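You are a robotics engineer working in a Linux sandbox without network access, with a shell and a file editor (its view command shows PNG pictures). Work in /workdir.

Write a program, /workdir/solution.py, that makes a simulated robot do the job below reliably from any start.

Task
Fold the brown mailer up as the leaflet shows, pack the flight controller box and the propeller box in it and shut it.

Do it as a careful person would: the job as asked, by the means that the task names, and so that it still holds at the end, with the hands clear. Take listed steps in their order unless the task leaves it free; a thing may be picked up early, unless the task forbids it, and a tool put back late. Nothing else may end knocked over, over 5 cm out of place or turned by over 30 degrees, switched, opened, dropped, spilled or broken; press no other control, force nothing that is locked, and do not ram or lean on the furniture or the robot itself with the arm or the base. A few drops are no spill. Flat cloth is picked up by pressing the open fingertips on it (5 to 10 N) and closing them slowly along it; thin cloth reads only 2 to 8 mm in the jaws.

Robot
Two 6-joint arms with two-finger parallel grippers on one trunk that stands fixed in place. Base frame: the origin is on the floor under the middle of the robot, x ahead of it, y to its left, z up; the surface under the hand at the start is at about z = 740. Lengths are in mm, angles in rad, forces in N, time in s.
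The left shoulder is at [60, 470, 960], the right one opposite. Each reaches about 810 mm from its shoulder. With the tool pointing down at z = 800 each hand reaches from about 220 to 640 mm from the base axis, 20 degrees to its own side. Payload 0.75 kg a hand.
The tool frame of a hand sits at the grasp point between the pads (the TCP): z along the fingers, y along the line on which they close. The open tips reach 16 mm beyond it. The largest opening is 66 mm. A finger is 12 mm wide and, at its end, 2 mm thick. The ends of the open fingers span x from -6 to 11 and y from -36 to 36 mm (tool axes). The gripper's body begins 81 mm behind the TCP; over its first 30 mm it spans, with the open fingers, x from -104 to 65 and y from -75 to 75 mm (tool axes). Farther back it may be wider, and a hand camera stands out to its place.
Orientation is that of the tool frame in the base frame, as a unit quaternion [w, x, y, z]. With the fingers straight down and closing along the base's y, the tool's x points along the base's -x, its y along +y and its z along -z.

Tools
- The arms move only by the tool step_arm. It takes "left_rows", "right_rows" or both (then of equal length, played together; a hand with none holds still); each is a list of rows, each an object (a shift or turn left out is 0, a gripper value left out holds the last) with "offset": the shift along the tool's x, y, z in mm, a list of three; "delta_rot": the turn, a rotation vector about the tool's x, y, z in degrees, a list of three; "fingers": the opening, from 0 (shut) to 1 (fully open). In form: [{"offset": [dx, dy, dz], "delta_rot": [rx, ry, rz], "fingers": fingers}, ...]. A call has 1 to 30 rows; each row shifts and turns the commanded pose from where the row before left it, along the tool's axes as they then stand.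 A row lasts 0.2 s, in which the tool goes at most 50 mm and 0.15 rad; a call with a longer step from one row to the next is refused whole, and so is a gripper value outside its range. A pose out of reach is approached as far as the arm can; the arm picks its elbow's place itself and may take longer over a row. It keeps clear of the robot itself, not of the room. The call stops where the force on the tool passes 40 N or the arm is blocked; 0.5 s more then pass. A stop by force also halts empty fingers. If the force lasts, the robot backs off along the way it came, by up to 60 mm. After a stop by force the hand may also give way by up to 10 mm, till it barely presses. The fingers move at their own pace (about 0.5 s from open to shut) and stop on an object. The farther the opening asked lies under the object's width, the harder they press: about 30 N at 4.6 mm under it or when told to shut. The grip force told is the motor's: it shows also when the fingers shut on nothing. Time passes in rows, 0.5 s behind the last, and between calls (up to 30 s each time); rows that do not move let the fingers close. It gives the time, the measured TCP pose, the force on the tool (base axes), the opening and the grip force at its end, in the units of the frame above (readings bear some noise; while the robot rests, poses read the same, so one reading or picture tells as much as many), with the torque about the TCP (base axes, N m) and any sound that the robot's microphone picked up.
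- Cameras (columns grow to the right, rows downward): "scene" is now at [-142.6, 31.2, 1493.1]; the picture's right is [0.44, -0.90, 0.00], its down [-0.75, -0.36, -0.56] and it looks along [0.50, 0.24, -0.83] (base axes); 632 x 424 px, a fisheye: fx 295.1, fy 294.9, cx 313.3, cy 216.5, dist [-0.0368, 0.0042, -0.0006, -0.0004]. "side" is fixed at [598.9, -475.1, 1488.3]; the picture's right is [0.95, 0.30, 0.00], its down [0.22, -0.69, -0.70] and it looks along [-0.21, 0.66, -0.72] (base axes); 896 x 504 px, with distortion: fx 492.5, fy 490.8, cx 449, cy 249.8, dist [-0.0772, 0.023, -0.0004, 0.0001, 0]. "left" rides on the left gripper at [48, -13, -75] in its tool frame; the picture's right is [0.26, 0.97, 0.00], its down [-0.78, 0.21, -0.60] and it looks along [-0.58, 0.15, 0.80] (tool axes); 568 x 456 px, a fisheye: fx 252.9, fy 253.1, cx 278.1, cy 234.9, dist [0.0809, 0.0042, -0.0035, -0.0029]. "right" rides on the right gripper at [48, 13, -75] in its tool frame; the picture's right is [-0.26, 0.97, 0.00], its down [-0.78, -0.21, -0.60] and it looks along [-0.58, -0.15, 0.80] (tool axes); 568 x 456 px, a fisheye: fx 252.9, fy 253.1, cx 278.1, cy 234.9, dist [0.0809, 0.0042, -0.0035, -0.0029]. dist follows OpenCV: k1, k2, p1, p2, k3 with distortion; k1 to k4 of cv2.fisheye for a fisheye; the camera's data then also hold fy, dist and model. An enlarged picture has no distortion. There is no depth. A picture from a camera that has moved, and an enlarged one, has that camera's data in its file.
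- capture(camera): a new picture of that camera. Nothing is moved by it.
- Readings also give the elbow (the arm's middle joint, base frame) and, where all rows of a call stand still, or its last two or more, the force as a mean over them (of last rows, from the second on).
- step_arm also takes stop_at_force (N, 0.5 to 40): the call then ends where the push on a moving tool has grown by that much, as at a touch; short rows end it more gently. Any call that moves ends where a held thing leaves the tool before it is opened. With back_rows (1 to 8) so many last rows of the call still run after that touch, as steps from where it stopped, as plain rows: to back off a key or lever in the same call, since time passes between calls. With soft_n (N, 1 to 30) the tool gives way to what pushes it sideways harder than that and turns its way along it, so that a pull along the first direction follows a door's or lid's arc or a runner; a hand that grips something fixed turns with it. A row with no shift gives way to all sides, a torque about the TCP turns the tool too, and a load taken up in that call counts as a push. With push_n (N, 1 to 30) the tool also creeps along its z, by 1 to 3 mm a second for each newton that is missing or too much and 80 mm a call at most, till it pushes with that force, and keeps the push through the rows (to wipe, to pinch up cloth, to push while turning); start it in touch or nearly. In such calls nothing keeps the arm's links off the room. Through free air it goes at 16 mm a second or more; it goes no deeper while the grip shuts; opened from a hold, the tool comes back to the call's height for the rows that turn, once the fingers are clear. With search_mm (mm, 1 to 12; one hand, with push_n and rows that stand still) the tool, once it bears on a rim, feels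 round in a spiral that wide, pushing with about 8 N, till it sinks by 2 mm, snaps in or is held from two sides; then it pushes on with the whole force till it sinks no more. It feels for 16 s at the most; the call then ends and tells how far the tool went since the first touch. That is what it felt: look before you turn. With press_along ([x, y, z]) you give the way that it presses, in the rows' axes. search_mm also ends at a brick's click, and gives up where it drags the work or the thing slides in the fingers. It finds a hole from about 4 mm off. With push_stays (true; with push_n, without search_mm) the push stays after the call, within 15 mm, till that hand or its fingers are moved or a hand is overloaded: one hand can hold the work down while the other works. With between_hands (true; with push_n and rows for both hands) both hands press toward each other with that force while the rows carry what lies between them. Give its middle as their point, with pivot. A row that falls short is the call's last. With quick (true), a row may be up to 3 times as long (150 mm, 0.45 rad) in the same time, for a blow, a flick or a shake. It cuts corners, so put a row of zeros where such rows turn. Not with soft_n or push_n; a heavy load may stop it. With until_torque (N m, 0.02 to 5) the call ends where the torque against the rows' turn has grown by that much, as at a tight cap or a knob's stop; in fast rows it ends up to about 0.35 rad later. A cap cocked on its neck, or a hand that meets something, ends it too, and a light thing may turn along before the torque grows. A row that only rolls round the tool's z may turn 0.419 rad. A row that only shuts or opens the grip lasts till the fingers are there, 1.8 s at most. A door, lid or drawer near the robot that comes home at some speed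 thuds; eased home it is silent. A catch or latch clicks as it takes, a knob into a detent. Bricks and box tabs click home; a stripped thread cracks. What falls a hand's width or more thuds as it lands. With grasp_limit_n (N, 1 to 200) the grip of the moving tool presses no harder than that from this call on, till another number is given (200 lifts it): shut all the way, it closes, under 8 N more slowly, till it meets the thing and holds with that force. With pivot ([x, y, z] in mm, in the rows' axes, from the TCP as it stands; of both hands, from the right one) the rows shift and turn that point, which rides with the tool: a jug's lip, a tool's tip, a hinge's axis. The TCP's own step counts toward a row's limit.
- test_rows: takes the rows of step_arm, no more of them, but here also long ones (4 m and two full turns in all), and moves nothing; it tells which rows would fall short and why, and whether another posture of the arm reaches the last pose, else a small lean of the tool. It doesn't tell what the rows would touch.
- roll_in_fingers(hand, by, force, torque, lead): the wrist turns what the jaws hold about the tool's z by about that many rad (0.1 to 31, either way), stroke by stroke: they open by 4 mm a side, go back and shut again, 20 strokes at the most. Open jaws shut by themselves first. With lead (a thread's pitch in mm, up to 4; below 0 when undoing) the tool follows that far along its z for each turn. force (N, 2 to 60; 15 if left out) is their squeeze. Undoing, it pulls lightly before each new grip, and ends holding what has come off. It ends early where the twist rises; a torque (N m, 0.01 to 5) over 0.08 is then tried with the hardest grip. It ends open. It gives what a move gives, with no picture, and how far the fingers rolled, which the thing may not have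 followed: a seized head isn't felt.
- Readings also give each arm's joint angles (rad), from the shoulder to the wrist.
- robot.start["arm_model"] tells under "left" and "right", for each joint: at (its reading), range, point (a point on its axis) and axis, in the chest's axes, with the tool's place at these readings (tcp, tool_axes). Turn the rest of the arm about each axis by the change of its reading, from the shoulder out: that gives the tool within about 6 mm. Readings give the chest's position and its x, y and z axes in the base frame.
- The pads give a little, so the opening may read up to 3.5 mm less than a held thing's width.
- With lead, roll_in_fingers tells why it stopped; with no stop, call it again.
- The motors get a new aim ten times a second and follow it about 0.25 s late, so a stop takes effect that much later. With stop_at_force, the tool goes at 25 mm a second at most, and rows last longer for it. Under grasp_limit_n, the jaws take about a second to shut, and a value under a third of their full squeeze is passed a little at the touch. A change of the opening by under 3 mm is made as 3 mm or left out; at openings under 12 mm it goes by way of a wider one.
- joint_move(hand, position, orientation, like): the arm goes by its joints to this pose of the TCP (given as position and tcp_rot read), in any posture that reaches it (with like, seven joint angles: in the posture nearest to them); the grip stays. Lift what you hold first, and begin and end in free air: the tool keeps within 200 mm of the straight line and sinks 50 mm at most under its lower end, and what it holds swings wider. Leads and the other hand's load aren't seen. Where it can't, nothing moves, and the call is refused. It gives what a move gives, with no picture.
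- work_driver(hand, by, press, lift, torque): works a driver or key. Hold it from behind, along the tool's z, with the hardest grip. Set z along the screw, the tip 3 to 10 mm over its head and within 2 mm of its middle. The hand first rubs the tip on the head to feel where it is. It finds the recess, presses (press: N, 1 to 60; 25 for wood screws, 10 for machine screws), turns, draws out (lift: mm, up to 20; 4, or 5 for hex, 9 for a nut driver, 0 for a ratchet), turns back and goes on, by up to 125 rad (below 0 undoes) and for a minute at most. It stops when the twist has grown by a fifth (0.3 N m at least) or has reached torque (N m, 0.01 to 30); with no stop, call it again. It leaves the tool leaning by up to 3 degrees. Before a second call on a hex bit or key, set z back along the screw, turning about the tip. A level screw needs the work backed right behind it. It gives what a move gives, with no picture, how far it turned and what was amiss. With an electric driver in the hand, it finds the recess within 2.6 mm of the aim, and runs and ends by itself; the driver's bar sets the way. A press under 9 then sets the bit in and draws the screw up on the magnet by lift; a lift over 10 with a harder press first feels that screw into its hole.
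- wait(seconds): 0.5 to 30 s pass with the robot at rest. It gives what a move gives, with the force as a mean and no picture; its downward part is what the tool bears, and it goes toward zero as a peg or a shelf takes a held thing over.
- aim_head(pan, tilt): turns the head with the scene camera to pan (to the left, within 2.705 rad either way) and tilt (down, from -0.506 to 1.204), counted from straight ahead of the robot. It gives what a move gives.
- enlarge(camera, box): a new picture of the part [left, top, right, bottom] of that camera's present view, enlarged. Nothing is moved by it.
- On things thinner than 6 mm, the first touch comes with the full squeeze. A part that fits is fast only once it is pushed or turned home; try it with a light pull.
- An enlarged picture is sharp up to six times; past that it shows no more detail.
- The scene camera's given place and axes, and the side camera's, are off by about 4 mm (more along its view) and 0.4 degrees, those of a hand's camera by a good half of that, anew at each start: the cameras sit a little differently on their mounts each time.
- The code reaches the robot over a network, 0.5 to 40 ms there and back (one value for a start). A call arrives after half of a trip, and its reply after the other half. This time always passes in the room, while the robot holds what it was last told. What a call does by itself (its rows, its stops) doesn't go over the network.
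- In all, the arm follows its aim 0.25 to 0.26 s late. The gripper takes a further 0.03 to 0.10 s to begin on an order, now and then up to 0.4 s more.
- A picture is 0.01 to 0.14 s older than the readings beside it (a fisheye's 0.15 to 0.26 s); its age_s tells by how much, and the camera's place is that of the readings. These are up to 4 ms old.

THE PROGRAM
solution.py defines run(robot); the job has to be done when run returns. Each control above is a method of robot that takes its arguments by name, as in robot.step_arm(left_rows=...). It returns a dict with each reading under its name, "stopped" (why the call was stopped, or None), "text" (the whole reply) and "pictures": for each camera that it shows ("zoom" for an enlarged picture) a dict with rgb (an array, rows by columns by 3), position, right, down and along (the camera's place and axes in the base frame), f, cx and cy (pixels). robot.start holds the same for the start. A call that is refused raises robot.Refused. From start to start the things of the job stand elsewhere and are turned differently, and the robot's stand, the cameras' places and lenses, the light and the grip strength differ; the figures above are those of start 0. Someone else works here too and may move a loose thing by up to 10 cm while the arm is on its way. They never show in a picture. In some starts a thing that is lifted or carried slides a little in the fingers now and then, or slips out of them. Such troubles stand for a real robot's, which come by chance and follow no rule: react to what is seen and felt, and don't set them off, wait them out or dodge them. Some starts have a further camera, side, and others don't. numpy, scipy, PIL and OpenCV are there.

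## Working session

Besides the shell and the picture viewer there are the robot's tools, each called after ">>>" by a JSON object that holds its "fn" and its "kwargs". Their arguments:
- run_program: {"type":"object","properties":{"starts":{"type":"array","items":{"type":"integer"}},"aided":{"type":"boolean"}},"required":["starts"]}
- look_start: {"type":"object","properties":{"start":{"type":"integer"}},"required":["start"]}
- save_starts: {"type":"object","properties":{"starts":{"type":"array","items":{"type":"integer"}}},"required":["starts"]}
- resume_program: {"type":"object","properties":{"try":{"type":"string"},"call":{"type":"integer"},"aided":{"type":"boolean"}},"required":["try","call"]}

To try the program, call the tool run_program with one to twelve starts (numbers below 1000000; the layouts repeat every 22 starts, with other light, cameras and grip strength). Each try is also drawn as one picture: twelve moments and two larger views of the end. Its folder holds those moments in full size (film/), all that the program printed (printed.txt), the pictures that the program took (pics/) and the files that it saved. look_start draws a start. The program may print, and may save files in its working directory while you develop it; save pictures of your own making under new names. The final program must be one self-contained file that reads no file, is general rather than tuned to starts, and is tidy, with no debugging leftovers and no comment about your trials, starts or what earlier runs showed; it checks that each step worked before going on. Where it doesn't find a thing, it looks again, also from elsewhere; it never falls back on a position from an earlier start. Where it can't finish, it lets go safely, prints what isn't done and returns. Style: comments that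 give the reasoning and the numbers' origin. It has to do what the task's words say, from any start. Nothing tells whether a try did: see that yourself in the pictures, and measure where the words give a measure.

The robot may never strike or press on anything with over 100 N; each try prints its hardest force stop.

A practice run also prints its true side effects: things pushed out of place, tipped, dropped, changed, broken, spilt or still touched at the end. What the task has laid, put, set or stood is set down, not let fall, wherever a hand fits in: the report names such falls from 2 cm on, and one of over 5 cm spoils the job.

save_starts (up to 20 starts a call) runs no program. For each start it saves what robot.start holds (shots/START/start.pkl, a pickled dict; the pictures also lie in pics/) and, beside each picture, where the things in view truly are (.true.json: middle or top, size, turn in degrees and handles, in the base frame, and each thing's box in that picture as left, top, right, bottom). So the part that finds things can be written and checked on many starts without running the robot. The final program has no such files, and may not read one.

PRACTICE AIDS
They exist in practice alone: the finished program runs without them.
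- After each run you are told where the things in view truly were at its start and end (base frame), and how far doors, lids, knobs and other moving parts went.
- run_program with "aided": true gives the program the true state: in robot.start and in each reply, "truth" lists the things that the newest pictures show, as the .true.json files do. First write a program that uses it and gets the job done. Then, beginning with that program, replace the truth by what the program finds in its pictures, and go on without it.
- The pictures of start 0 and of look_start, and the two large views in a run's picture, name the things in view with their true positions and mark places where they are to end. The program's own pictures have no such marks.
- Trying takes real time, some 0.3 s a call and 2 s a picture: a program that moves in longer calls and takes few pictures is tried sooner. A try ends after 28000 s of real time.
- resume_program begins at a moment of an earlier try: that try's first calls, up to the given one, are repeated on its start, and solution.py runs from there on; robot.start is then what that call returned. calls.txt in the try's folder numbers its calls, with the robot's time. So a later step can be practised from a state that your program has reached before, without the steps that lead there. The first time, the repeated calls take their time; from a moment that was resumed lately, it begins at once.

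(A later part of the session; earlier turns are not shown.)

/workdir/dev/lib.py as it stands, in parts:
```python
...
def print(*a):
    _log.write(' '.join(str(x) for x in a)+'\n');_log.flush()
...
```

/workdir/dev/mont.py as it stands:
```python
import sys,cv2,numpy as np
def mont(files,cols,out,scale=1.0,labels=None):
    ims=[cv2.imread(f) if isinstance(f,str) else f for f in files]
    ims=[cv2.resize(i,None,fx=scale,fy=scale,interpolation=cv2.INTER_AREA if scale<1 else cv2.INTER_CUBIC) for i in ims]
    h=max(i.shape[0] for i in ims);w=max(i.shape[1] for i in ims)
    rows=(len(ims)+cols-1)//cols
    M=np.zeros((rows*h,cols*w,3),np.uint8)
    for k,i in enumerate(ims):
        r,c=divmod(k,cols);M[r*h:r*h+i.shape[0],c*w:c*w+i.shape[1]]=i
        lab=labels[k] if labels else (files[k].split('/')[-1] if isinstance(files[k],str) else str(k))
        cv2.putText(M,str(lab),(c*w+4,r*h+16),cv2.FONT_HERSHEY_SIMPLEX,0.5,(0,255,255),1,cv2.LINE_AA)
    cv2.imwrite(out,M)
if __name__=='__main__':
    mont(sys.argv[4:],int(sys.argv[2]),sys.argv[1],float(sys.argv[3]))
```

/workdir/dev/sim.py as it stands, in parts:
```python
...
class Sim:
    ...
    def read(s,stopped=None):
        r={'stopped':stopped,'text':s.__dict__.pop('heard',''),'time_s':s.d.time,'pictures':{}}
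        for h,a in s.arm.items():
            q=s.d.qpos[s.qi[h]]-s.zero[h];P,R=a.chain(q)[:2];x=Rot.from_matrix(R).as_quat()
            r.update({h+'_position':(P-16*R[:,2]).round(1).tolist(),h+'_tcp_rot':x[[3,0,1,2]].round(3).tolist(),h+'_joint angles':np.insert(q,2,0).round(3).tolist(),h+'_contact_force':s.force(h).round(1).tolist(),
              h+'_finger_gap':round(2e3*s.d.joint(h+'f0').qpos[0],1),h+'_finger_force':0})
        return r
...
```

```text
truly, at the end (base frame, mm): brown mailer middle [379.0, 66.0, 741.0], turned -92.0 degrees; flight controller box middle [376.0, 38.0, 752.0], turned -1.0 degrees; brown mailer inside top [383.0, 66.0, 743.0], turned -92.0 degrees; propeller box middle [380.0, 105.0, 752.0], turned 180.0 degrees; small red pack middle [298.0, -295.0, 749.0], turned -87.0 degrees; small white pack middle [298.0, -347.0, 749.0], turned -94.0 degrees; small blue pack middle [378.0, -295.0, 749.0], turned -92.0 degrees; small red pack middle [378.0, -347.0, 749.0], turned -93.0 degrees; small blue pack middle [298.0, -243.0, 749.0], turned -88.0 degrees; small white pack middle [378.0, -243.0, 749.0], turned -86.0 degrees; pack caddy middle [501.0, -295.0, 745.0], turned -90.0 degrees; brown mailer right wall top middle [376.0, -24.0, 805.0], turned to 81.5 degrees (shut 90.0, open 0.0); brown mailer right outer wall middle [376.0, -27.0, 773.0], turned to 89.6 degrees (shut 90.0, open 0.0); brown mailer right front ear middle [344.0, -23.0, 772.0], turned to 89.5 degrees (shut 90.0, open 0.0); brown mailer right inner wall middle [376.0, -20.0, 775.0], turned to 97.8 degrees (shut 90.0, open 0.0); brown mailer right lid wing middle [377.0, -12.0, 779.0], turned to 98.4 degrees (shut 90.0, open 0.0)
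truly, parts that move: brown mailer right front ear turns from 90 (shut) to 0 (open) degrees: -0 at the start, -42.4 to 172 on the way, 89.5 at the end; brown mailer front wall turns from 90 (shut) to 0 (open) degrees: 0 at the start, 0 to 150.4 on the way, 89.2 at the end; brown mailer left lid wing turns from 90 (shut) to 0 (open) degrees: 0 at the start, -22.3 to 172 on the way, 98.3 at the end; brown mailer left back ear turns from 90 (shut) to 0 (open) degrees: 0 at the start, -75.5 to 172 on the way, 89.5 at the end; brown mailer left front ear turns from 90 (shut) to 0 (open) degrees: -0 at the start, -37 to 172 on the way, 89.5 at the end; brown mailer right outer wall turns from 90 (shut) to 0 (open) degrees: -0 at the start, -0.1 to 90.4 on the way, 89.6 at the end; brown mailer right wall top turns from 90 (shut) to 0 (open) degrees: 0 at the start, 0 to 98.7 on the way, 81.5 at the end; brown mailer lid turns from 90 (shut) to 0 (open) degrees: -0 at the start, -58.7 to 91.3 on the way, 91.2 at the end
moving the propeller box: the propeller box is not in the fingers
The mailer is folded, packed and shut.

start 406: the program ran to its end; ended at 981 s after 423 calls; force stops 0; side effects: none; picture: runs/061_start406/film.png
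truly, at the start (base frame, mm): brown mailer middle [332.0, 104.0, 741.0], turned -94.0 degrees; flight controller box middle [411.0, -163.0, 749.0], turned 107.0 degrees; brown mailer inside top [336.0, 104.0, 743.0], turned -94.0 degrees; propeller box middle [289.0, 433.0, 749.0], turned -72.0 degrees; brown mailer left inner wall middle [346.0, 297.0, 741.0], turned to 0.0 degrees (shut 90.0, open 0.0); brown mailer left wall top middle [344.0, 263.0, 741.0], turned to 0.0 degrees (shut 90.0, open 0.0); brown mailer left outer wall middle [341.0, 229.0, 741.0], turned to -0.0 degrees (shut 90.0, open 0.0); brown mailer left back ear middle [427.0, 212.0, 741.0], turned to 0.0 degrees (shut 90.0, open 0.0); brown mailer right outer wall middle [323.0, -21.0, 741.0], turned to -0.0 degrees (shut 90.0, open 0.0); brown mailer right front ear middle [237.0, -4.0, 741.0], turned to -0.0 degrees (shut 90.0, open 0.0); brown mailer right wall top middle [320.0, -56.0, 741.0], turned to 0.0 degrees (shut 90.0, open 0.0); brown mailer left lid wing middle [514.0, 196.0, 741.0], turned to 0.0 degrees (shut 90.0, open 0.0); brown mailer right inner wall middle [318.0, -90.0, 741.0], turned to 0.0 degrees (shut 90.0, open 0.0); brown mailer left front ear middle [254.0, 225.0, 741.0], turned to -0.0 degrees (shut 90.0, open 0.0); brown mailer right back ear middle [410.0, -17.0, 741.0], turned to 0.0 degrees (shut 90.0, open 0.0); brown mailer front wall middle [244.0, 110.0, 741.0], turned to -0.0 degrees (shut 90.0, open 0.0)
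truly, at the end (base frame, mm): brown mailer middle [371.0, 71.0, 741.0], turned -93.0 degrees; flight controller box middle [365.0, 42.0, 752.0], turned 177.0 degrees; brown mailer inside top [375.0, 70.0, 743.0], turned -93.0 degrees; propeller box middle [374.0, 109.0, 752.0], turned 175.0 degrees; small red pack middle [298.0, -295.0, 749.0], turned -87.0 degrees; small white pack middle [298.0, -347.0, 749.0], turned -94.0 degrees; small blue pack middle [378.0, -295.0, 749.0], turned -92.0 degrees; small red pack middle [378.0, -347.0, 749.0], turned -93.0 degrees; small blue pack middle [298.0, -243.0, 749.0], turned -88.0 degrees; small white pack middle [378.0, -243.0, 749.0], turned -86.0 degrees; pack caddy middle [501.0, -295.0, 745.0], turned -90.0 degrees; brown mailer right wall top middle [367.0, -19.0, 805.0], turned to 81.4 degrees (shut 90.0, open 0.0); brown mailer right outer wall middle [367.0, -23.0, 773.0], turned to 89.6 degrees (shut 90.0, open 0.0); brown mailer right front ear middle [335.0, -18.0, 772.0], turned to 89.5 degrees (shut 90.0, open 0.0); brown mailer left wall top middle [376.0, 161.0, 805.0], turned to 80.9 degrees (shut 90.0, open 0.0); brown mailer right inner wall middle [367.0, -16.0, 775.0], turned to 97.8 degrees (shut 90.0, open 0.0)
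truly, parts that move: brown mailer left inner wall turns from 90 (shut) to 0 (open) degrees: 0 at the start, -0.1 to 110.3 on the way, 98.3 at the end; brown mailer left wall top turns from 90 (shut) to 0 (open) degrees: 0 at the start, 0 to 97.8 on the way, 80.9 at the end; brown mailer left outer wall turns from 90 (shut) to 0 (open) degrees: -0 at the start, -2.6 to 90.5 on the way, 89.6 at the end; brown mailer left back ear turns from 90 (shut) to 0 (open) degrees: 0 at the start, -72.9 to 172 on the way, 89.5 at the end; brown mailer right outer wall turns from 90 (shut) to 0 (open) degrees: -0 at the start, -0.1 to 90.5 on the way, 89.6 at the end; brown mailer right front ear turns from 90 (shut) to 0 (open) degrees: -0 at the start, -39.9 to 172 on the way, 89.5 at the end; brown mailer right wall top turns from 90 (shut) to 0 (open) degrees: 0 at the start, 0 to 98.7 on the way, 81.4 at the end; brown mailer left lid wing turns from 90 (shut) to 0 (open) degrees: 0 at the start, -13.8 to 172 on the way, 94 at the end
The mailer is folded, packed and shut.

start 407: the program ran to its end; ended at 1010 s after 439 calls; force stops 0; side effects: none; picture: runs/061_start407/film.png
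truly, at the start (base frame, mm): brown mailer middle [361.0, 127.0, 741.0], turned -120.0 degrees; flight controller box middle [368.0, -125.0, 749.0], turned 122.0 degrees; brown mailer inside top [365.0, 125.0, 743.0], turned -120.0 degrees; propeller box middle [300.0, 499.0, 749.0], turned 129.0 degrees; brown mailer right outer wall middle [298.0, 19.0, 741.0], turned to -0.0 degrees (shut 90.0, open 0.0); brown mailer right wall top middle [281.0, -11.0, 741.0], turned to 0.0 degrees (shut 90.0, open 0.0); brown mailer right inner wall middle [263.0, -41.0, 741.0], turned to 0.0 degrees (shut 90.0, open 0.0); brown mailer right front ear middle [229.0, 71.0, 741.0], turned to -0.0 degrees (shut 90.0, open 0.0); brown mailer right back ear middle [378.0, -16.0, 741.0], turned to 0.0 degrees (shut 90.0, open 0.0); brown mailer front wall middle [286.0, 171.0, 741.0], turned to 0.0 degrees (shut 90.0, open 0.0); brown mailer back wall middle [437.0, 82.0, 741.0], turned to -0.0 degrees (shut 90.0, open 0.0); brown mailer right lid wing middle [459.0, -53.0, 741.0], turned to 0.0 degrees (shut 90.0, open 0.0); brown mailer lid middle [512.0, 38.0, 741.0], turned to -0.0 degrees (shut 90.0, open 0.0); small blue pack middle [298.0, -243.0, 749.0], turned -88.0 degrees; brown mailer left outer wall middle [425.0, 234.0, 741.0], turned to -0.0 degrees (shut 90.0, open 0.0); brown mailer left front ear middle [345.0, 270.0, 741.0], turned to -0.0 degrees (shut 90.0, open 0.0)
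truly, at the end (base frame, mm): brown mailer middle [375.0, 28.0, 741.0], turned -99.0 degrees; flight controller box middle [370.0, -3.0, 752.0], turned 171.0 degrees; brown mailer inside top [379.0, 27.0, 743.0], turned -99.0 degrees; propeller box middle [377.0, 67.0, 752.0], turned -9.0 degrees; small white pack middle [298.0, -347.0, 749.0], turned -94.0 degrees; small red pack middle [298.0, -295.0, 749.0], turned -87.0 degrees; small red pack middle [378.0, -347.0, 749.0], turned -93.0 degrees; small blue pack middle [378.0, -295.0, 749.0], turned -92.0 degrees; small blue pack middle [298.0, -243.0, 749.0], turned -88.0 degrees; small white pack middle [378.0, -243.0, 749.0], turned -86.0 degrees; pack caddy middle [501.0, -295.0, 745.0], turned -90.0 degrees; brown mailer right wall top middle [362.0, -61.0, 805.0], turned to 81.3 degrees (shut 90.0, open 0.0); brown mailer right outer wall middle [361.0, -65.0, 773.0], turned to 89.6 degrees (shut 90.0, open 0.0); brown mailer right inner wall middle [362.0, -58.0, 775.0], turned to 98.0 degrees (shut 90.0, open 0.0); brown mailer right back ear middle [392.0, -66.0, 771.0], turned to 89.5 degrees (shut 90.0, open 0.0); brown mailer right front ear middle [330.0, -56.0, 772.0], turned to 89.5 degrees (shut 90.0, open 0.0)
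truly, parts that move: brown mailer right outer wall turns from 90 (shut) to 0 (open) degrees: -0 at the start, -0.1 to 90.4 on the way, 89.6 at the end; brown mailer right wall top turns from 90 (shut) to 0 (open) degrees: 0 at the start, 0 to 98 on the way, 81.3 at the end; brown mailer right inner wall turns from 90 (shut) to 0 (open) degrees: 0 at the start, -0.1 to 109.3 on the way, 98 at the end; brown mailer right front ear turns from 90 (shut) to 0 (open) degrees: -0 at the start, -34.3 to 172 on the way, 89.5 at the end; brown mailer right back ear turns from 90 (shut) to 0 (open) degrees: 0 at the start, -68.9 to 168.1 on the way, 89.5 at the end; brown mailer front wall turns from 90 (shut) to 0 (open) degrees: 0 at the start, 0 to 148.5 on the way, 89.2 at the end; brown mailer back wall turns from 90 (shut) to 0 (open) degrees: -0 at the start, -0.1 to 158.3 on the way, 91.2 at the end; brown mailer right lid wing turns from 90 (shut) to 0 (open) degrees: 0 at the start, 0 to 172 on the way, 95.6 at the end
The mailer is folded, packed and shut.

start 408: the program ran to its end; ended at 1027 s after 444 calls; force stops 0; side effects: none; picture: runs/061_start408/film.png
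truly, at the start (base frame, mm): brown mailer middle [391.0, 174.0, 741.0], turned -132.0 degrees; flight controller box middle [316.0, -163.0, 749.0], turned -32.0 degrees; brown mailer inside top [394.0, 171.0, 743.0], turned -132.0 degrees; propeller box middle [366.0, 424.0, 749.0], turned 163.0 degrees; brown mailer right inner wall middle [261.0, 29.0, 741.0], turned to 0.0 degrees (shut 90.0, open 0.0); brown mailer right wall top middle [284.0, 55.0, 741.0], turned to 0.0 degrees (shut 90.0, open 0.0); brown mailer right outer wall middle [307.0, 80.0, 741.0], turned to -0.0 degrees (shut 90.0, open 0.0); brown mailer right back ear middle [378.0, 30.0, 741.0], turned to 0.0 degrees (shut 90.0, open 0.0); brown mailer right front ear middle [250.0, 146.0, 741.0], turned to -0.0 degrees (shut 90.0, open 0.0); brown mailer right lid wing middle [451.0, -22.0, 741.0], turned to 0.0 degrees (shut 90.0, open 0.0); brown mailer back wall middle [456.0, 115.0, 741.0], turned to -0.0 degrees (shut 90.0, open 0.0); small blue pack middle [298.0, -243.0, 749.0], turned -88.0 degrees; brown mailer front wall middle [326.0, 232.0, 741.0], turned to 0.0 degrees (shut 90.0, open 0.0); brown mailer lid middle [521.0, 57.0, 741.0], turned to -0.0 degrees (shut 90.0, open 0.0); brown mailer left front ear middle [403.0, 317.0, 741.0], turned to -0.0 degrees (shut 90.0, open 0.0); small white pack middle [378.0, -243.0, 749.0], turned -86.0 degrees
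truly, at the end (base frame, mm): brown mailer middle [374.0, 71.0, 741.0], turned -92.0 degrees; flight controller box middle [374.0, 41.0, 752.0], turned 177.0 degrees; brown mailer inside top [378.0, 71.0, 743.0], turned -92.0 degrees; propeller box middle [374.0, 107.0, 752.0], turned 179.0 degrees; small red pack middle [298.0, -295.0, 749.0], turned -87.0 degrees; small white pack middle [298.0, -347.0, 749.0], turned -94.0 degrees; small blue pack middle [378.0, -295.0, 749.0], turned -92.0 degrees; small red pack middle [378.0, -347.0, 749.0], turned -93.0 degrees; small blue pack middle [298.0, -243.0, 749.0], turned -88.0 degrees; small white pack middle [378.0, -243.0, 749.0], turned -86.0 degrees; pack caddy middle [501.0, -295.0, 745.0], turned -90.0 degrees; brown mailer right wall top middle [371.0, -19.0, 805.0], turned to 81.4 degrees (shut 90.0, open 0.0); brown mailer right outer wall middle [371.0, -22.0, 773.0], turned to 89.6 degrees (shut 90.0, open 0.0); brown mailer right front ear middle [339.0, -17.0, 772.0], turned to 89.5 degrees (shut 90.0, open 0.0); brown mailer right inner wall middle [371.0, -15.0, 775.0], turned to 97.8 degrees (shut 90.0, open 0.0); brown mailer right lid wing middle [372.0, -8.0, 779.0], turned to 95.3 degrees (shut 90.0, open 0.0)
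truly, parts that move: brown mailer right inner wall turns from 90 (shut) to 0 (open) degrees: 0 at the start, -0.1 to 108.9 on the way, 97.8 at the end; brown mailer right wall top turns from 90 (shut) to 0 (open) degrees: 0 at the start, 0 to 98.9 on the way, 81.4 at the end; brown mailer right outer wall turns from 90 (shut) to 0 (open) degrees: -0 at the start, -0.1 to 90.5 on the way, 89.6 at the end; brown mailer right back ear turns from 90 (shut) to 0 (open) degrees: 0 at the start, -72.8 to 171 on the way, 89.5 at the end; brown mailer right front ear turns from 90 (shut) to 0 (open) degrees: -0 at the start, -39.9 to 172 on the way, 89.5 at the end; brown mailer right lid wing turns from 90 (shut) to 0 (open) degrees: 0 at the start, 0 to 172 on the way, 95.3 at the end; brown mailer back wall turns from 90 (shut) to 0 (open) degrees: -0 at the start, -0.1 to 159.4 on the way, 91.2 at the end; brown mailer front wall turns from 90 (shut) to 0 (open) degrees: 0 at the start, 0 to 149.8 on the way, 89.2 at the end
The mailer is folded, packed and shut.

start 409: the program ran to its end; ended at 1009 s after 436 calls; force stops 0; side effects: none; picture: runs/061_start409/film.png
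truly, at the start (base frame, mm): brown mailer middle [352.0, 108.0, 741.0], turned -111.0 degrees; flight controller box middle [400.0, -145.0, 749.0], turned 100.0 degrees; brown mailer inside top [355.0, 107.0, 743.0], turned -111.0 degrees; propeller box middle [335.0, 379.0, 749.0], turned -175.0 degrees; brown mailer left wall top middle [408.0, 257.0, 741.0], turned to 0.0 degrees (shut 90.0, open 0.0); brown mailer left front ear middle [311.0, 246.0, 741.0], turned to -0.0 degrees (shut 90.0, open 0.0); brown mailer left outer wall middle [396.0, 225.0, 741.0], turned to -0.0 degrees (shut 90.0, open 0.0); brown mailer left inner wall middle [421.0, 289.0, 741.0], turned to 0.0 degrees (shut 90.0, open 0.0); brown mailer right wall top middle [295.0, -42.0, 741.0], turned to 0.0 degrees (shut 90.0, open 0.0); brown mailer right inner wall middle [283.0, -74.0, 741.0], turned to 0.0 degrees (shut 90.0, open 0.0); brown mailer right outer wall middle [307.0, -9.0, 741.0], turned to -0.0 degrees (shut 90.0, open 0.0); brown mailer left back ear middle [473.0, 185.0, 741.0], turned to 0.0 degrees (shut 90.0, open 0.0); brown mailer front wall middle [270.0, 139.0, 741.0], turned to 0.0 degrees (shut 90.0, open 0.0); brown mailer right front ear middle [230.0, 31.0, 741.0], turned to -0.0 degrees (shut 90.0, open 0.0); brown mailer right back ear middle [392.0, -30.0, 741.0], turned to 0.0 degrees (shut 90.0, open 0.0); brown mailer back wall middle [434.0, 77.0, 741.0], turned to -0.0 degrees (shut 90.0, open 0.0)
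truly, at the end (base frame, mm): brown mailer middle [375.0, 67.0, 741.0], turned -91.0 degrees; flight controller box middle [375.0, 38.0, 752.0], turned 180.0 degrees; brown mailer inside top [379.0, 66.0, 743.0], turned -91.0 degrees; propeller box middle [379.0, 104.0, 752.0], turned 179.0 degrees; small white pack middle [298.0, -347.0, 749.0], turned -94.0 degrees; small red pack middle [298.0, -295.0, 749.0], turned -87.0 degrees; small red pack middle [378.0, -347.0, 749.0], turned -93.0 degrees; small blue pack middle [378.0, -295.0, 749.0], turned -92.0 degrees; small blue pack middle [298.0, -243.0, 749.0], turned -88.0 degrees; small white pack middle [378.0, -243.0, 749.0], turned -86.0 degrees; pack caddy middle [501.0, -295.0, 745.0], turned -90.0 degrees; brown mailer right wall top middle [374.0, -24.0, 805.0], turned to 80.5 degrees (shut 90.0, open 0.0); brown mailer right outer wall middle [374.0, -27.0, 773.0], turned to 89.6 degrees (shut 90.0, open 0.0); brown mailer right front ear middle [343.0, -23.0, 772.0], turned to 89.5 degrees (shut 90.0, open 0.0); brown mailer right inner wall middle [375.0, -20.0, 775.0], turned to 98.8 degrees (shut 90.0, open 0.0); brown mailer left wall top middle [376.0, 157.0, 805.0], turned to 81.7 degrees (shut 90.0, open 0.0)
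truly, parts that move: brown mailer left wall top turns from 90 (shut) to 0 (open) degrees: 0 at the start, 0 to 98 on the way, 81.7 at the end; brown mailer left front ear turns from 90 (shut) to 0 (open) degrees: -0 at the start, -37.3 to 172 on the way, 89.5 at the end; brown mailer left outer wall turns from 90 (shut) to 0 (open) degrees: -0 at the start, -2.8 to 90.5 on the way, 89.6 at the end; brown mailer left inner wall turns from 90 (shut) to 0 (open) degrees: 0 at the start, -0.1 to 110.9 on the way, 97.6 at the end; brown mailer right wall top turns from 90 (shut) to 0 (open) degrees: 0 at the start, 0 to 98.8 on the way, 80.5 at the end; brown mailer right inner wall turns from 90 (shut) to 0 (open) degrees: 0 at the start, -0.1 to 111.6 on the way, 98.8 at the end; brown mailer right outer wall turns from 90 (shut) to 0 (open) degrees: -0 at the start, -0.1 to 90.6 on the way, 89.6 at the end; brown mailer left back ear turns from 90 (shut) to 0 (open) degrees: 0 at the start, -71.8 to 172 on the way, 89.5 at the end
The mailer is folded, packed and shut.

start 410: the program ran to its end; ended at 1117 s after 494 calls; force stops 0; side effects: none; picture: runs/061_start410/film.png
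truly, at the start (base frame, mm): brown mailer middle [329.0, 149.0, 741.0], turned -62.0 degrees; flight controller box middle [305.0, -109.0, 749.0], turned 17.0 degrees; brown mailer inside top [333.0, 151.0, 743.0], turned -62.0 degrees; propeller box middle [367.0, 506.0, 749.0], turned -17.0 degrees; brown mailer right front ear middle [308.0, 7.0, 741.0], turned to -0.0 degrees (shut 90.0, open 0.0); brown mailer right outer wall middle [389.0, 39.0, 741.0], turned to -0.0 degrees (shut 90.0, open 0.0); brown mailer front wall middle [252.0, 107.0, 741.0], turned to 0.0 degrees (shut 90.0, open 0.0); brown mailer right wall top middle [405.0, 9.0, 741.0], turned to 0.0 degrees (shut 90.0, open 0.0); brown mailer right inner wall middle [422.0, -22.0, 741.0], turned to 0.0 degrees (shut 90.0, open 0.0); brown mailer left back ear middle [351.0, 292.0, 741.0], turned to 0.0 degrees (shut 90.0, open 0.0); brown mailer left lid wing middle [433.0, 325.0, 741.0], turned to 0.0 degrees (shut 90.0, open 0.0); brown mailer left inner wall middle [237.0, 320.0, 741.0], turned to 0.0 degrees (shut 90.0, open 0.0); small white pack middle [328.0, -193.0, 749.0], turned -86.0 degrees; small blue pack middle [248.0, -193.0, 749.0], turned -88.0 degrees; brown mailer left wall top middle [253.0, 290.0, 741.0], turned to 0.0 degrees (shut 90.0, open 0.0); brown mailer right back ear middle [460.0, 89.0, 741.0], turned to 0.0 degrees (shut 90.0, open 0.0)
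truly, at the end (base frame, mm): brown mailer middle [385.0, 67.0, 741.0], turned -94.0 degrees; flight controller box middle [383.0, 37.0, 752.0], turned 175.0 degrees; brown mailer inside top [389.0, 67.0, 743.0], turned -94.0 degrees; propeller box middle [388.0, 103.0, 752.0], turned -5.0 degrees; small red pack middle [328.0, -297.0, 749.0], turned -93.0 degrees; small blue pack middle [328.0, -245.0, 749.0], turned -92.0 degrees; small white pack middle [248.0, -297.0, 749.0], turned -94.0 degrees; small red pack middle [248.0, -245.0, 749.0], turned -87.0 degrees; small white pack middle [328.0, -193.0, 749.0], turned -86.0 degrees; small blue pack middle [248.0, -193.0, 749.0], turned -88.0 degrees; pack caddy middle [451.0, -245.0, 745.0], turned -90.0 degrees; brown mailer right wall top middle [378.0, -23.0, 805.0], turned to 80.9 degrees (shut 90.0, open 0.0); brown mailer right outer wall middle [377.0, -26.0, 773.0], turned to 89.6 degrees (shut 90.0, open 0.0); brown mailer right front ear middle [346.0, -20.0, 772.0], turned to 89.5 degrees (shut 90.0, open 0.0); brown mailer right inner wall middle [378.0, -19.0, 775.0], turned to 98.4 degrees (shut 90.0, open 0.0); brown mailer right lid wing middle [379.0, -12.0, 779.0], turned to 95.4 degrees (shut 90.0, open 0.0)
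truly, parts that move: brown mailer right front ear turns from 90 (shut) to 0 (open) degrees: -0 at the start, -39.9 to 172 on the way, 89.5 at the end; brown mailer right outer wall turns from 90 (shut) to 0 (open) degrees: -0 at the start, -0.1 to 90.5 on the way, 89.6 at the end; brown mailer front wall turns from 90 (shut) to 0 (open) degrees: 0 at the start, 0 to 149.8 on the way, 89.3 at the end; brown mailer right wall top turns from 90 (shut) to 0 (open) degrees: 0 at the start, 0 to 99 on the way, 80.9 at the end; brown mailer right inner wall turns from 90 (shut) to 0 (open) degrees: 0 at the start, -0.1 to 108.3 on the way, 98.4 at the end; brown mailer left back ear turns from 90 (shut) to 0 (open) degrees: 0 at the start, -62.4 to 172 on the way, 89.5 at the end; brown mailer left lid wing turns from 90 (shut) to 0 (open) degrees: 0 at the start, -15.7 to 172 on the way, 95.4 at the end; brown mailer left inner wall turns from 90 (shut) to 0 (open) degrees: 0 at the start, -0.1 to 109 on the way, 98.9 at the end
moving the flight controller box: the flight controller box is not in the fingers
The mailer is folded, packed and shut.

start 411: the program ran to its end; ended at 1109 s after 496 calls; force stops 0; side effects: none; picture: runs/061_start411/film.png
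truly, at the start (base frame, mm): brown mailer middle [373.0, 161.0, 741.0], turned -71.0 degrees; flight controller box middle [300.0, -116.0, 749.0], turned -42.0 degrees; brown mailer inside top [376.0, 163.0, 743.0], turned -71.0 degrees; propeller box middle [361.0, 454.0, 749.0], turned -14.0 degrees; brown mailer right front ear middle [328.0, 24.0, 741.0], turned to -0.0 degrees (shut 90.0, open 0.0); brown mailer left inner wall middle [309.0, 345.0, 741.0], turned to 0.0 degrees (shut 90.0, open 0.0); brown mailer left wall top middle [321.0, 312.0, 741.0], turned to 0.0 degrees (shut 90.0, open 0.0); brown mailer left outer wall middle [332.0, 280.0, 741.0], turned to -0.0 degrees (shut 90.0, open 0.0); brown mailer right outer wall middle [413.0, 43.0, 741.0], turned to -0.0 degrees (shut 90.0, open 0.0); brown mailer front wall middle [290.0, 133.0, 741.0], turned to 0.0 degrees (shut 90.0, open 0.0); brown mailer right wall top middle [424.0, 10.0, 741.0], turned to 0.0 degrees (shut 90.0, open 0.0); brown mailer left back ear middle [417.0, 298.0, 741.0], turned to 0.0 degrees (shut 90.0, open 0.0); brown mailer right inner wall middle [436.0, -22.0, 741.0], turned to 0.0 degrees (shut 90.0, open 0.0); brown mailer left front ear middle [253.0, 242.0, 741.0], turned to -0.0 degrees (shut 90.0, open 0.0); small blue pack middle [298.0, -193.0, 749.0], turned -88.0 degrees; small white pack middle [378.0, -193.0, 749.0], turned -86.0 degrees
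truly, at the end (base frame, mm): brown mailer middle [376.0, 66.0, 741.0], turned -93.0 degrees; flight controller box middle [368.0, 37.0, 752.0], turned 176.0 degrees; brown mailer inside top [380.0, 65.0, 743.0], turned -93.0 degrees; propeller box middle [382.0, 99.0, 752.0], turned 174.0 degrees; small white pack middle [298.0, -297.0, 749.0], turned -94.0 degrees; small red pack middle [378.0, -297.0, 749.0], turned -93.0 degrees; small red pack middle [298.0, -245.0, 749.0], turned -87.0 degrees; small blue pack middle [378.0, -245.0, 749.0], turned -92.0 degrees; small blue pack middle [298.0, -193.0, 749.0], turned -88.0 degrees; small white pack middle [378.0, -193.0, 749.0], turned -86.0 degrees; pack caddy middle [501.0, -245.0, 745.0], turned -90.0 degrees; brown mailer right wall top middle [371.0, -24.0, 805.0], turned to 80.5 degrees (shut 90.0, open 0.0); brown mailer right outer wall middle [371.0, -28.0, 773.0], turned to 89.6 degrees (shut 90.0, open 0.0); brown mailer right front ear middle [340.0, -22.0, 772.0], turned to 89.5 degrees (shut 90.0, open 0.0); brown mailer right inner wall middle [372.0, -21.0, 775.0], turned to 98.8 degrees (shut 90.0, open 0.0); brown mailer right lid wing middle [373.0, -15.0, 779.0], turned to 94.1 degrees (shut 90.0, open 0.0)
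truly, parts that move: brown mailer right front ear turns from 90 (shut) to 0 (open) degrees: -0 at the start, -39.7 to 172 on the way, 89.5 at the end; brown mailer left inner wall turns from 90 (shut) to 0 (open) degrees: 0 at the start, 0 to 107.8 on the way, 98.5 at the end; brown mailer left wall top turns from 90 (shut) to 0 (open) degrees: 0 at the start, 0 to 98.8 on the way, 80.8 at the end; brown mailer left outer wall turns from 90 (shut) to 0 (open) degrees: -0 at the start, -3.1 to 90.5 on the way, 89.6 at the end; brown mailer right outer wall turns from 90 (shut) to 0 (open) degrees: -0 at the start, -0.1 to 90.5 on the way, 89.6 at the end; brown mailer front wall turns from 90 (shut) to 0 (open) degrees: 0 at the start, 0 to 149.8 on the way, 89.2 at the end; brown mailer right wall top turns from 90 (shut) to 0 (open) degrees: 0 at the start, 0 to 98.7 on the way, 80.5 at the end; brown mailer left back ear turns from 90 (shut) to 0 (open) degrees: 0 at the start, -73.5 to 171.5 on the way, 89.5 at the end
moving the flight controller box: the flight controller box is not in the fingers
The mailer is folded, packed and shut.
```

```bash
cd /workdir && python3 - <<'E'
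import cv2,glob,numpy as np
im=cv2.imread('runs/061_start400/film.png');print(im.shape)
print(sorted(glob.glob('runs/061_start400/film/*'))[-3:],cv2.imread(sorted(glob.glob('runs/061_start400/film/*'))[-1]).shape)
print(sorted(glob.glob('runs/061_start400/pics/*.png'))[-4:])
E
python3 dev/mont.py view/a.png 4 0.6 $(for d in runs/061_*; do ls $d/pics/*_right.png | tail -1; done) | tail -1
```

```text
(1000, 1280, 3)
['runs/061_start400/film/09_738s.png', 'runs/061_start400/film/10_874s.png', 'runs/061_start400/film/11_1008s.png'] (400, 640, 3)
['runs/061_start400/pics/453_zoom.png', 'runs/061_start400/pics/457_right.png', 'runs/061_start400/pics/476_zoom.png', 'runs/061_start400/pics/479_right.png']
```

View /workdir/view/a.png

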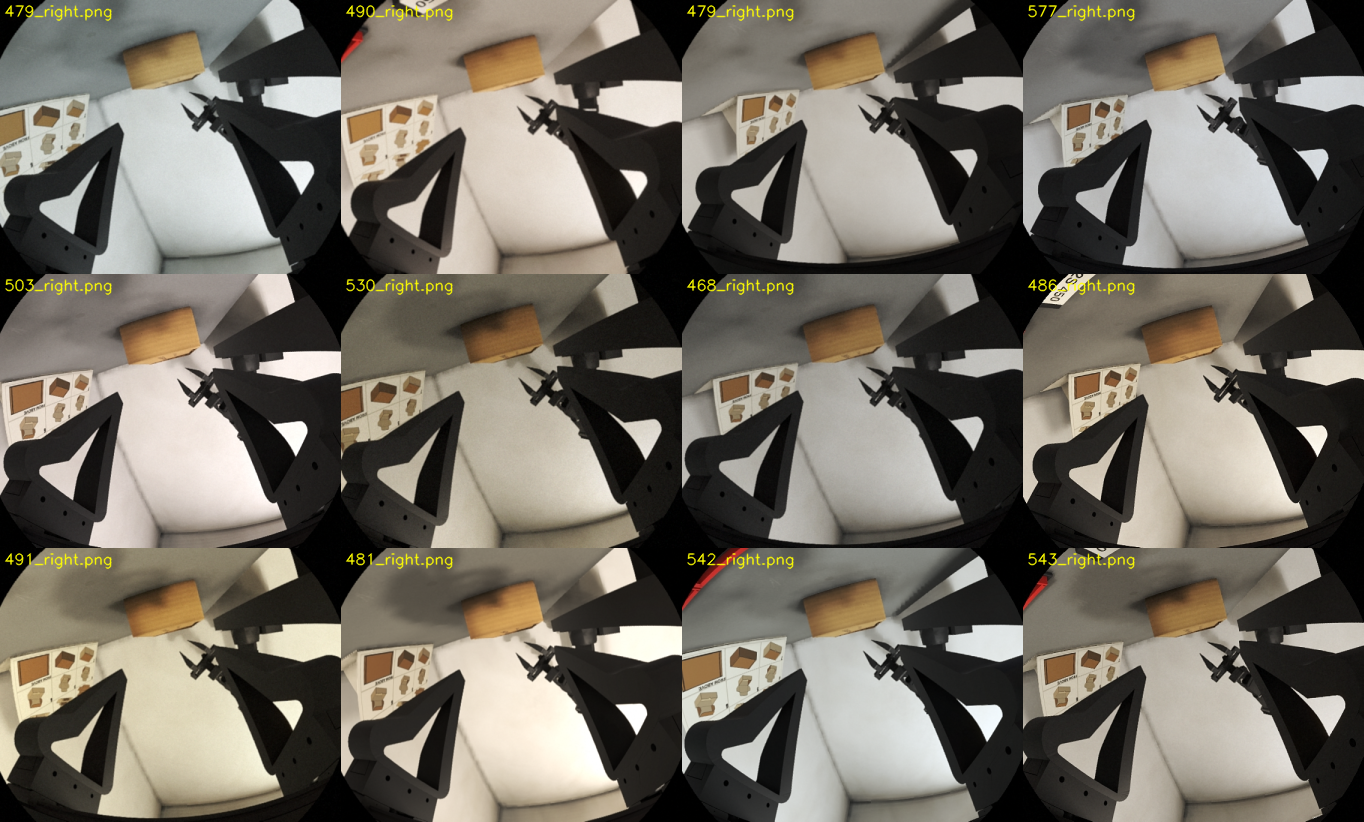

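```bash
cd /workdir && cmp solution.py bak/final_c.py && echo same && wc solution.py && python3 -c "import ast;ast.parse(open('solution.py').read());print('parses')" && grep -nE "open\(|imwrite|pickle|truth|np\.save|np\.load|\.save\(|debug|DEBUG|TODO|trial|earlier run|start [0-9]|run [0-9]" solution.py | head -40; grep -nE "^import|^from" solution.py; ls
```

```text
same
 1723 12410 97100 solution.py
parses
8:import re
9:from collections import Counter, namedtuple
11:import numpy as np
12:import cv2
13:from scipy.ndimage import gaussian_filter, map_coordinates
14:from scipy.spatial.transform import Rotation
__pycache__
bak
dev
pics
runs
shots
solution.py
src
start0
view
```

```bash
cd /workdir && sed -n 1,140p solution.py
```

```text
"""Folds a flat roll-end mailer, packs two boxes in it and shuts it.

The steps are the leaflet's: back and front wall up, ears in, side walls rolled over until their tabs
click, the boxes in, flap and wings folded, lid tucked. One hand folds while the other holds the card.
A model of the blank is fitted to the pictures after every step, and a step that has not worked is
taken again.
"""
import re
from collections import Counter, namedtuple

import numpy as np
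import cv2
from scipy.ndimage import gaussian_filter, map_coordinates
from scipy.spatial.transform import Rotation

# ---------------------------------------------------------------------------------------------
# Small geometry helpers. Lengths are in mm; angles that describe the card or a hand's attitude
# are in degrees, joint angles in rad.
# ---------------------------------------------------------------------------------------------
X, Y, Z = np.eye(3)
TABLE = 740.0


class Trouble(Exception):
    """A step did not work and cannot be put right."""


class Snag(Trouble):
    """A step did not work this time. The hands draw back, and it is tried again."""


def vec(*numbers):
    return np.array(numbers, float)


def unit(v):
    return v / np.linalg.norm(v)


def cos(degrees):
    return np.cos(np.radians(degrees))


def sin(degrees):
    return np.sin(np.radians(degrees))


def wrap(degrees):
    return (degrees + 180) % 360 - 180


def blend(at, table):
    """Linear interpolation in a table that maps numbers to tuples."""
    return tuple(np.interp(at, list(table), column) for column in zip(*table.values()))


def turn(rotvec):
    """Rotation matrix of a rotation vector in rad (Rodrigues)."""
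    x, y, z = rotvec
    a = np.sqrt(x * x + y * y + z * z) + 1e-12
    k = np.array([[0, -z, y], [z, 0, -x], [-y, x, 0]]) / a
    return np.eye(3) + np.sin(a) * k + (1 - np.cos(a)) * k @ k


def about(axis, degrees):
    return turn(axis * np.radians(degrees))


def rotvec_of(matrix):
    return Rotation.from_matrix(matrix).as_rotvec()


def attitude(azimuth, lean, spin):
    """Tool axes for a hand whose body leans by `lean` from the vertical toward `azimuth`.
    Before it leans, its fingers point down and its camera lies toward `spin`."""
    upright = about(Z, spin) @ np.diag([1.0, -1.0, -1.0])
    return about(vec(-sin(azimuth), cos(azimuth), 0), lean) @ upright


# ---------------------------------------------------------------------------------------------
# The arms. All poses are those of the point midway between the fingertips.
# ---------------------------------------------------------------------------------------------
TIP = 16.0                                  # fingertips beyond the TCP
OPEN = 66.0                                 # largest opening
UPPER_ARM, FOREARM, HAND = vec(60, 0, 300), 300.0, 200.0 + TIP   # from robot.start["arm_model"]
# Joints: waist, shoulder, elbow, forearm roll, wrist pitch, wrist spin. The elbow and the wrist
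# pitch are kept bent one way, which makes the inverse kinematics unique.
JOINT_RANGE = np.array([[-3.0, 3.0], [-1.8, 1.205], [0.3, 3.08], [-3.0, 3.0], [0.12, 2.17], [-3.02, 3.02]])
# The joints are springs with friction, and they sag. These figures (N m/rad; mrad; mrad per N m
# of gravity torque) come from comparing commanded with read joint angles.
STIFFNESS = vec(58, 330, 180, 40, 110, 10)
DRAG, DRAG_UNDER_LOAD = vec(4.5, 0.3, 5.4, 2, 1.7, 3.8), vec(0, 1.4, 0.5, 0, 0, 0)
SAG = vec(0, 1.6, 1.7, 0, 5.8, 0)
WRIST_X = 226                               # the robot stops a wrist short of its trunk at about x = 218


class Pose:
    """A waypoint: fingertip place, tool axes, opening (None keeps it) and the force to exert."""

    def __init__(self, place, axes, gap=None, force=(0, 0, 0)):
        self.place, self.axes, self.gap = np.array(place, float), axes, gap
        self.force = np.array(force, float)


class Arm:
    """Kinematics of one arm, its calibration, and what it has last been told."""

    def __init__(self, name, reading):
        self.name, self.side = name, (1 if name == "right" else -1)
        self.shoulder = vec(60, -470 * self.side, 960)
        self.zero = np.zeros(6)             # true joint angles less the read ones
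        self.restart(reading)

    def chain(self, q):
        """Fingertip place, tool axes, Jacobian and gravity torques at the joint angles q."""
        waist = turn(Z * self.side * q[0])
        upper = waist @ turn(Y * q[1])
        elbow = self.shoulder + upper @ UPPER_ARM
        fore = upper @ turn(Y * q[2]) @ turn(Z * self.side * q[3])
        wrist = elbow + FOREARM * fore[:, 2]
        axes = fore @ turn(Y * q[4]) @ turn(Z * self.side * q[5])
        tip = wrist + HAND * axes[:, 2]
        spins = np.array([self.side * Z, waist[:, 1], waist[:, 1],
                          self.side * fore[:, 2], fore[:, 1], self.side * axes[:, 2]])
        pivots = np.array([self.shoulder, self.shoulder, elbow, wrist, wrist, wrist])
        jacobian = np.hstack([np.cross(spins, tip - pivots), spins]).T
        lifts = np.cross(spins, Z)
        torque = np.zeros(6)
        for joints, place, weight in ((2, elbow, 4), (3, wrist, 8), (6, wrist + 100 * axes[:, 2], 9)):
            torque[:joints] += weight * np.sum(lifts * (place - pivots), axis=1)[:joints] / 1000
        return tip, axes, jacobian, torque

    def solve(self, place, axes):
        """Joint angles that give this pose, or None if it is too far off."""
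        d = place - HAND * axes[:, 2] - self.shoulder
        upper, crook = np.linalg.norm(UPPER_ARM), np.arctan2(UPPER_ARM[0], UPPER_ARM[2])
        c = (d @ d - upper ** 2 - FOREARM ** 2) / (2 * upper * FOREARM)
        if abs(c) > 1:
            return None
        bend, waist = np.arccos(c), np.arctan2(d[1], d[0])
```

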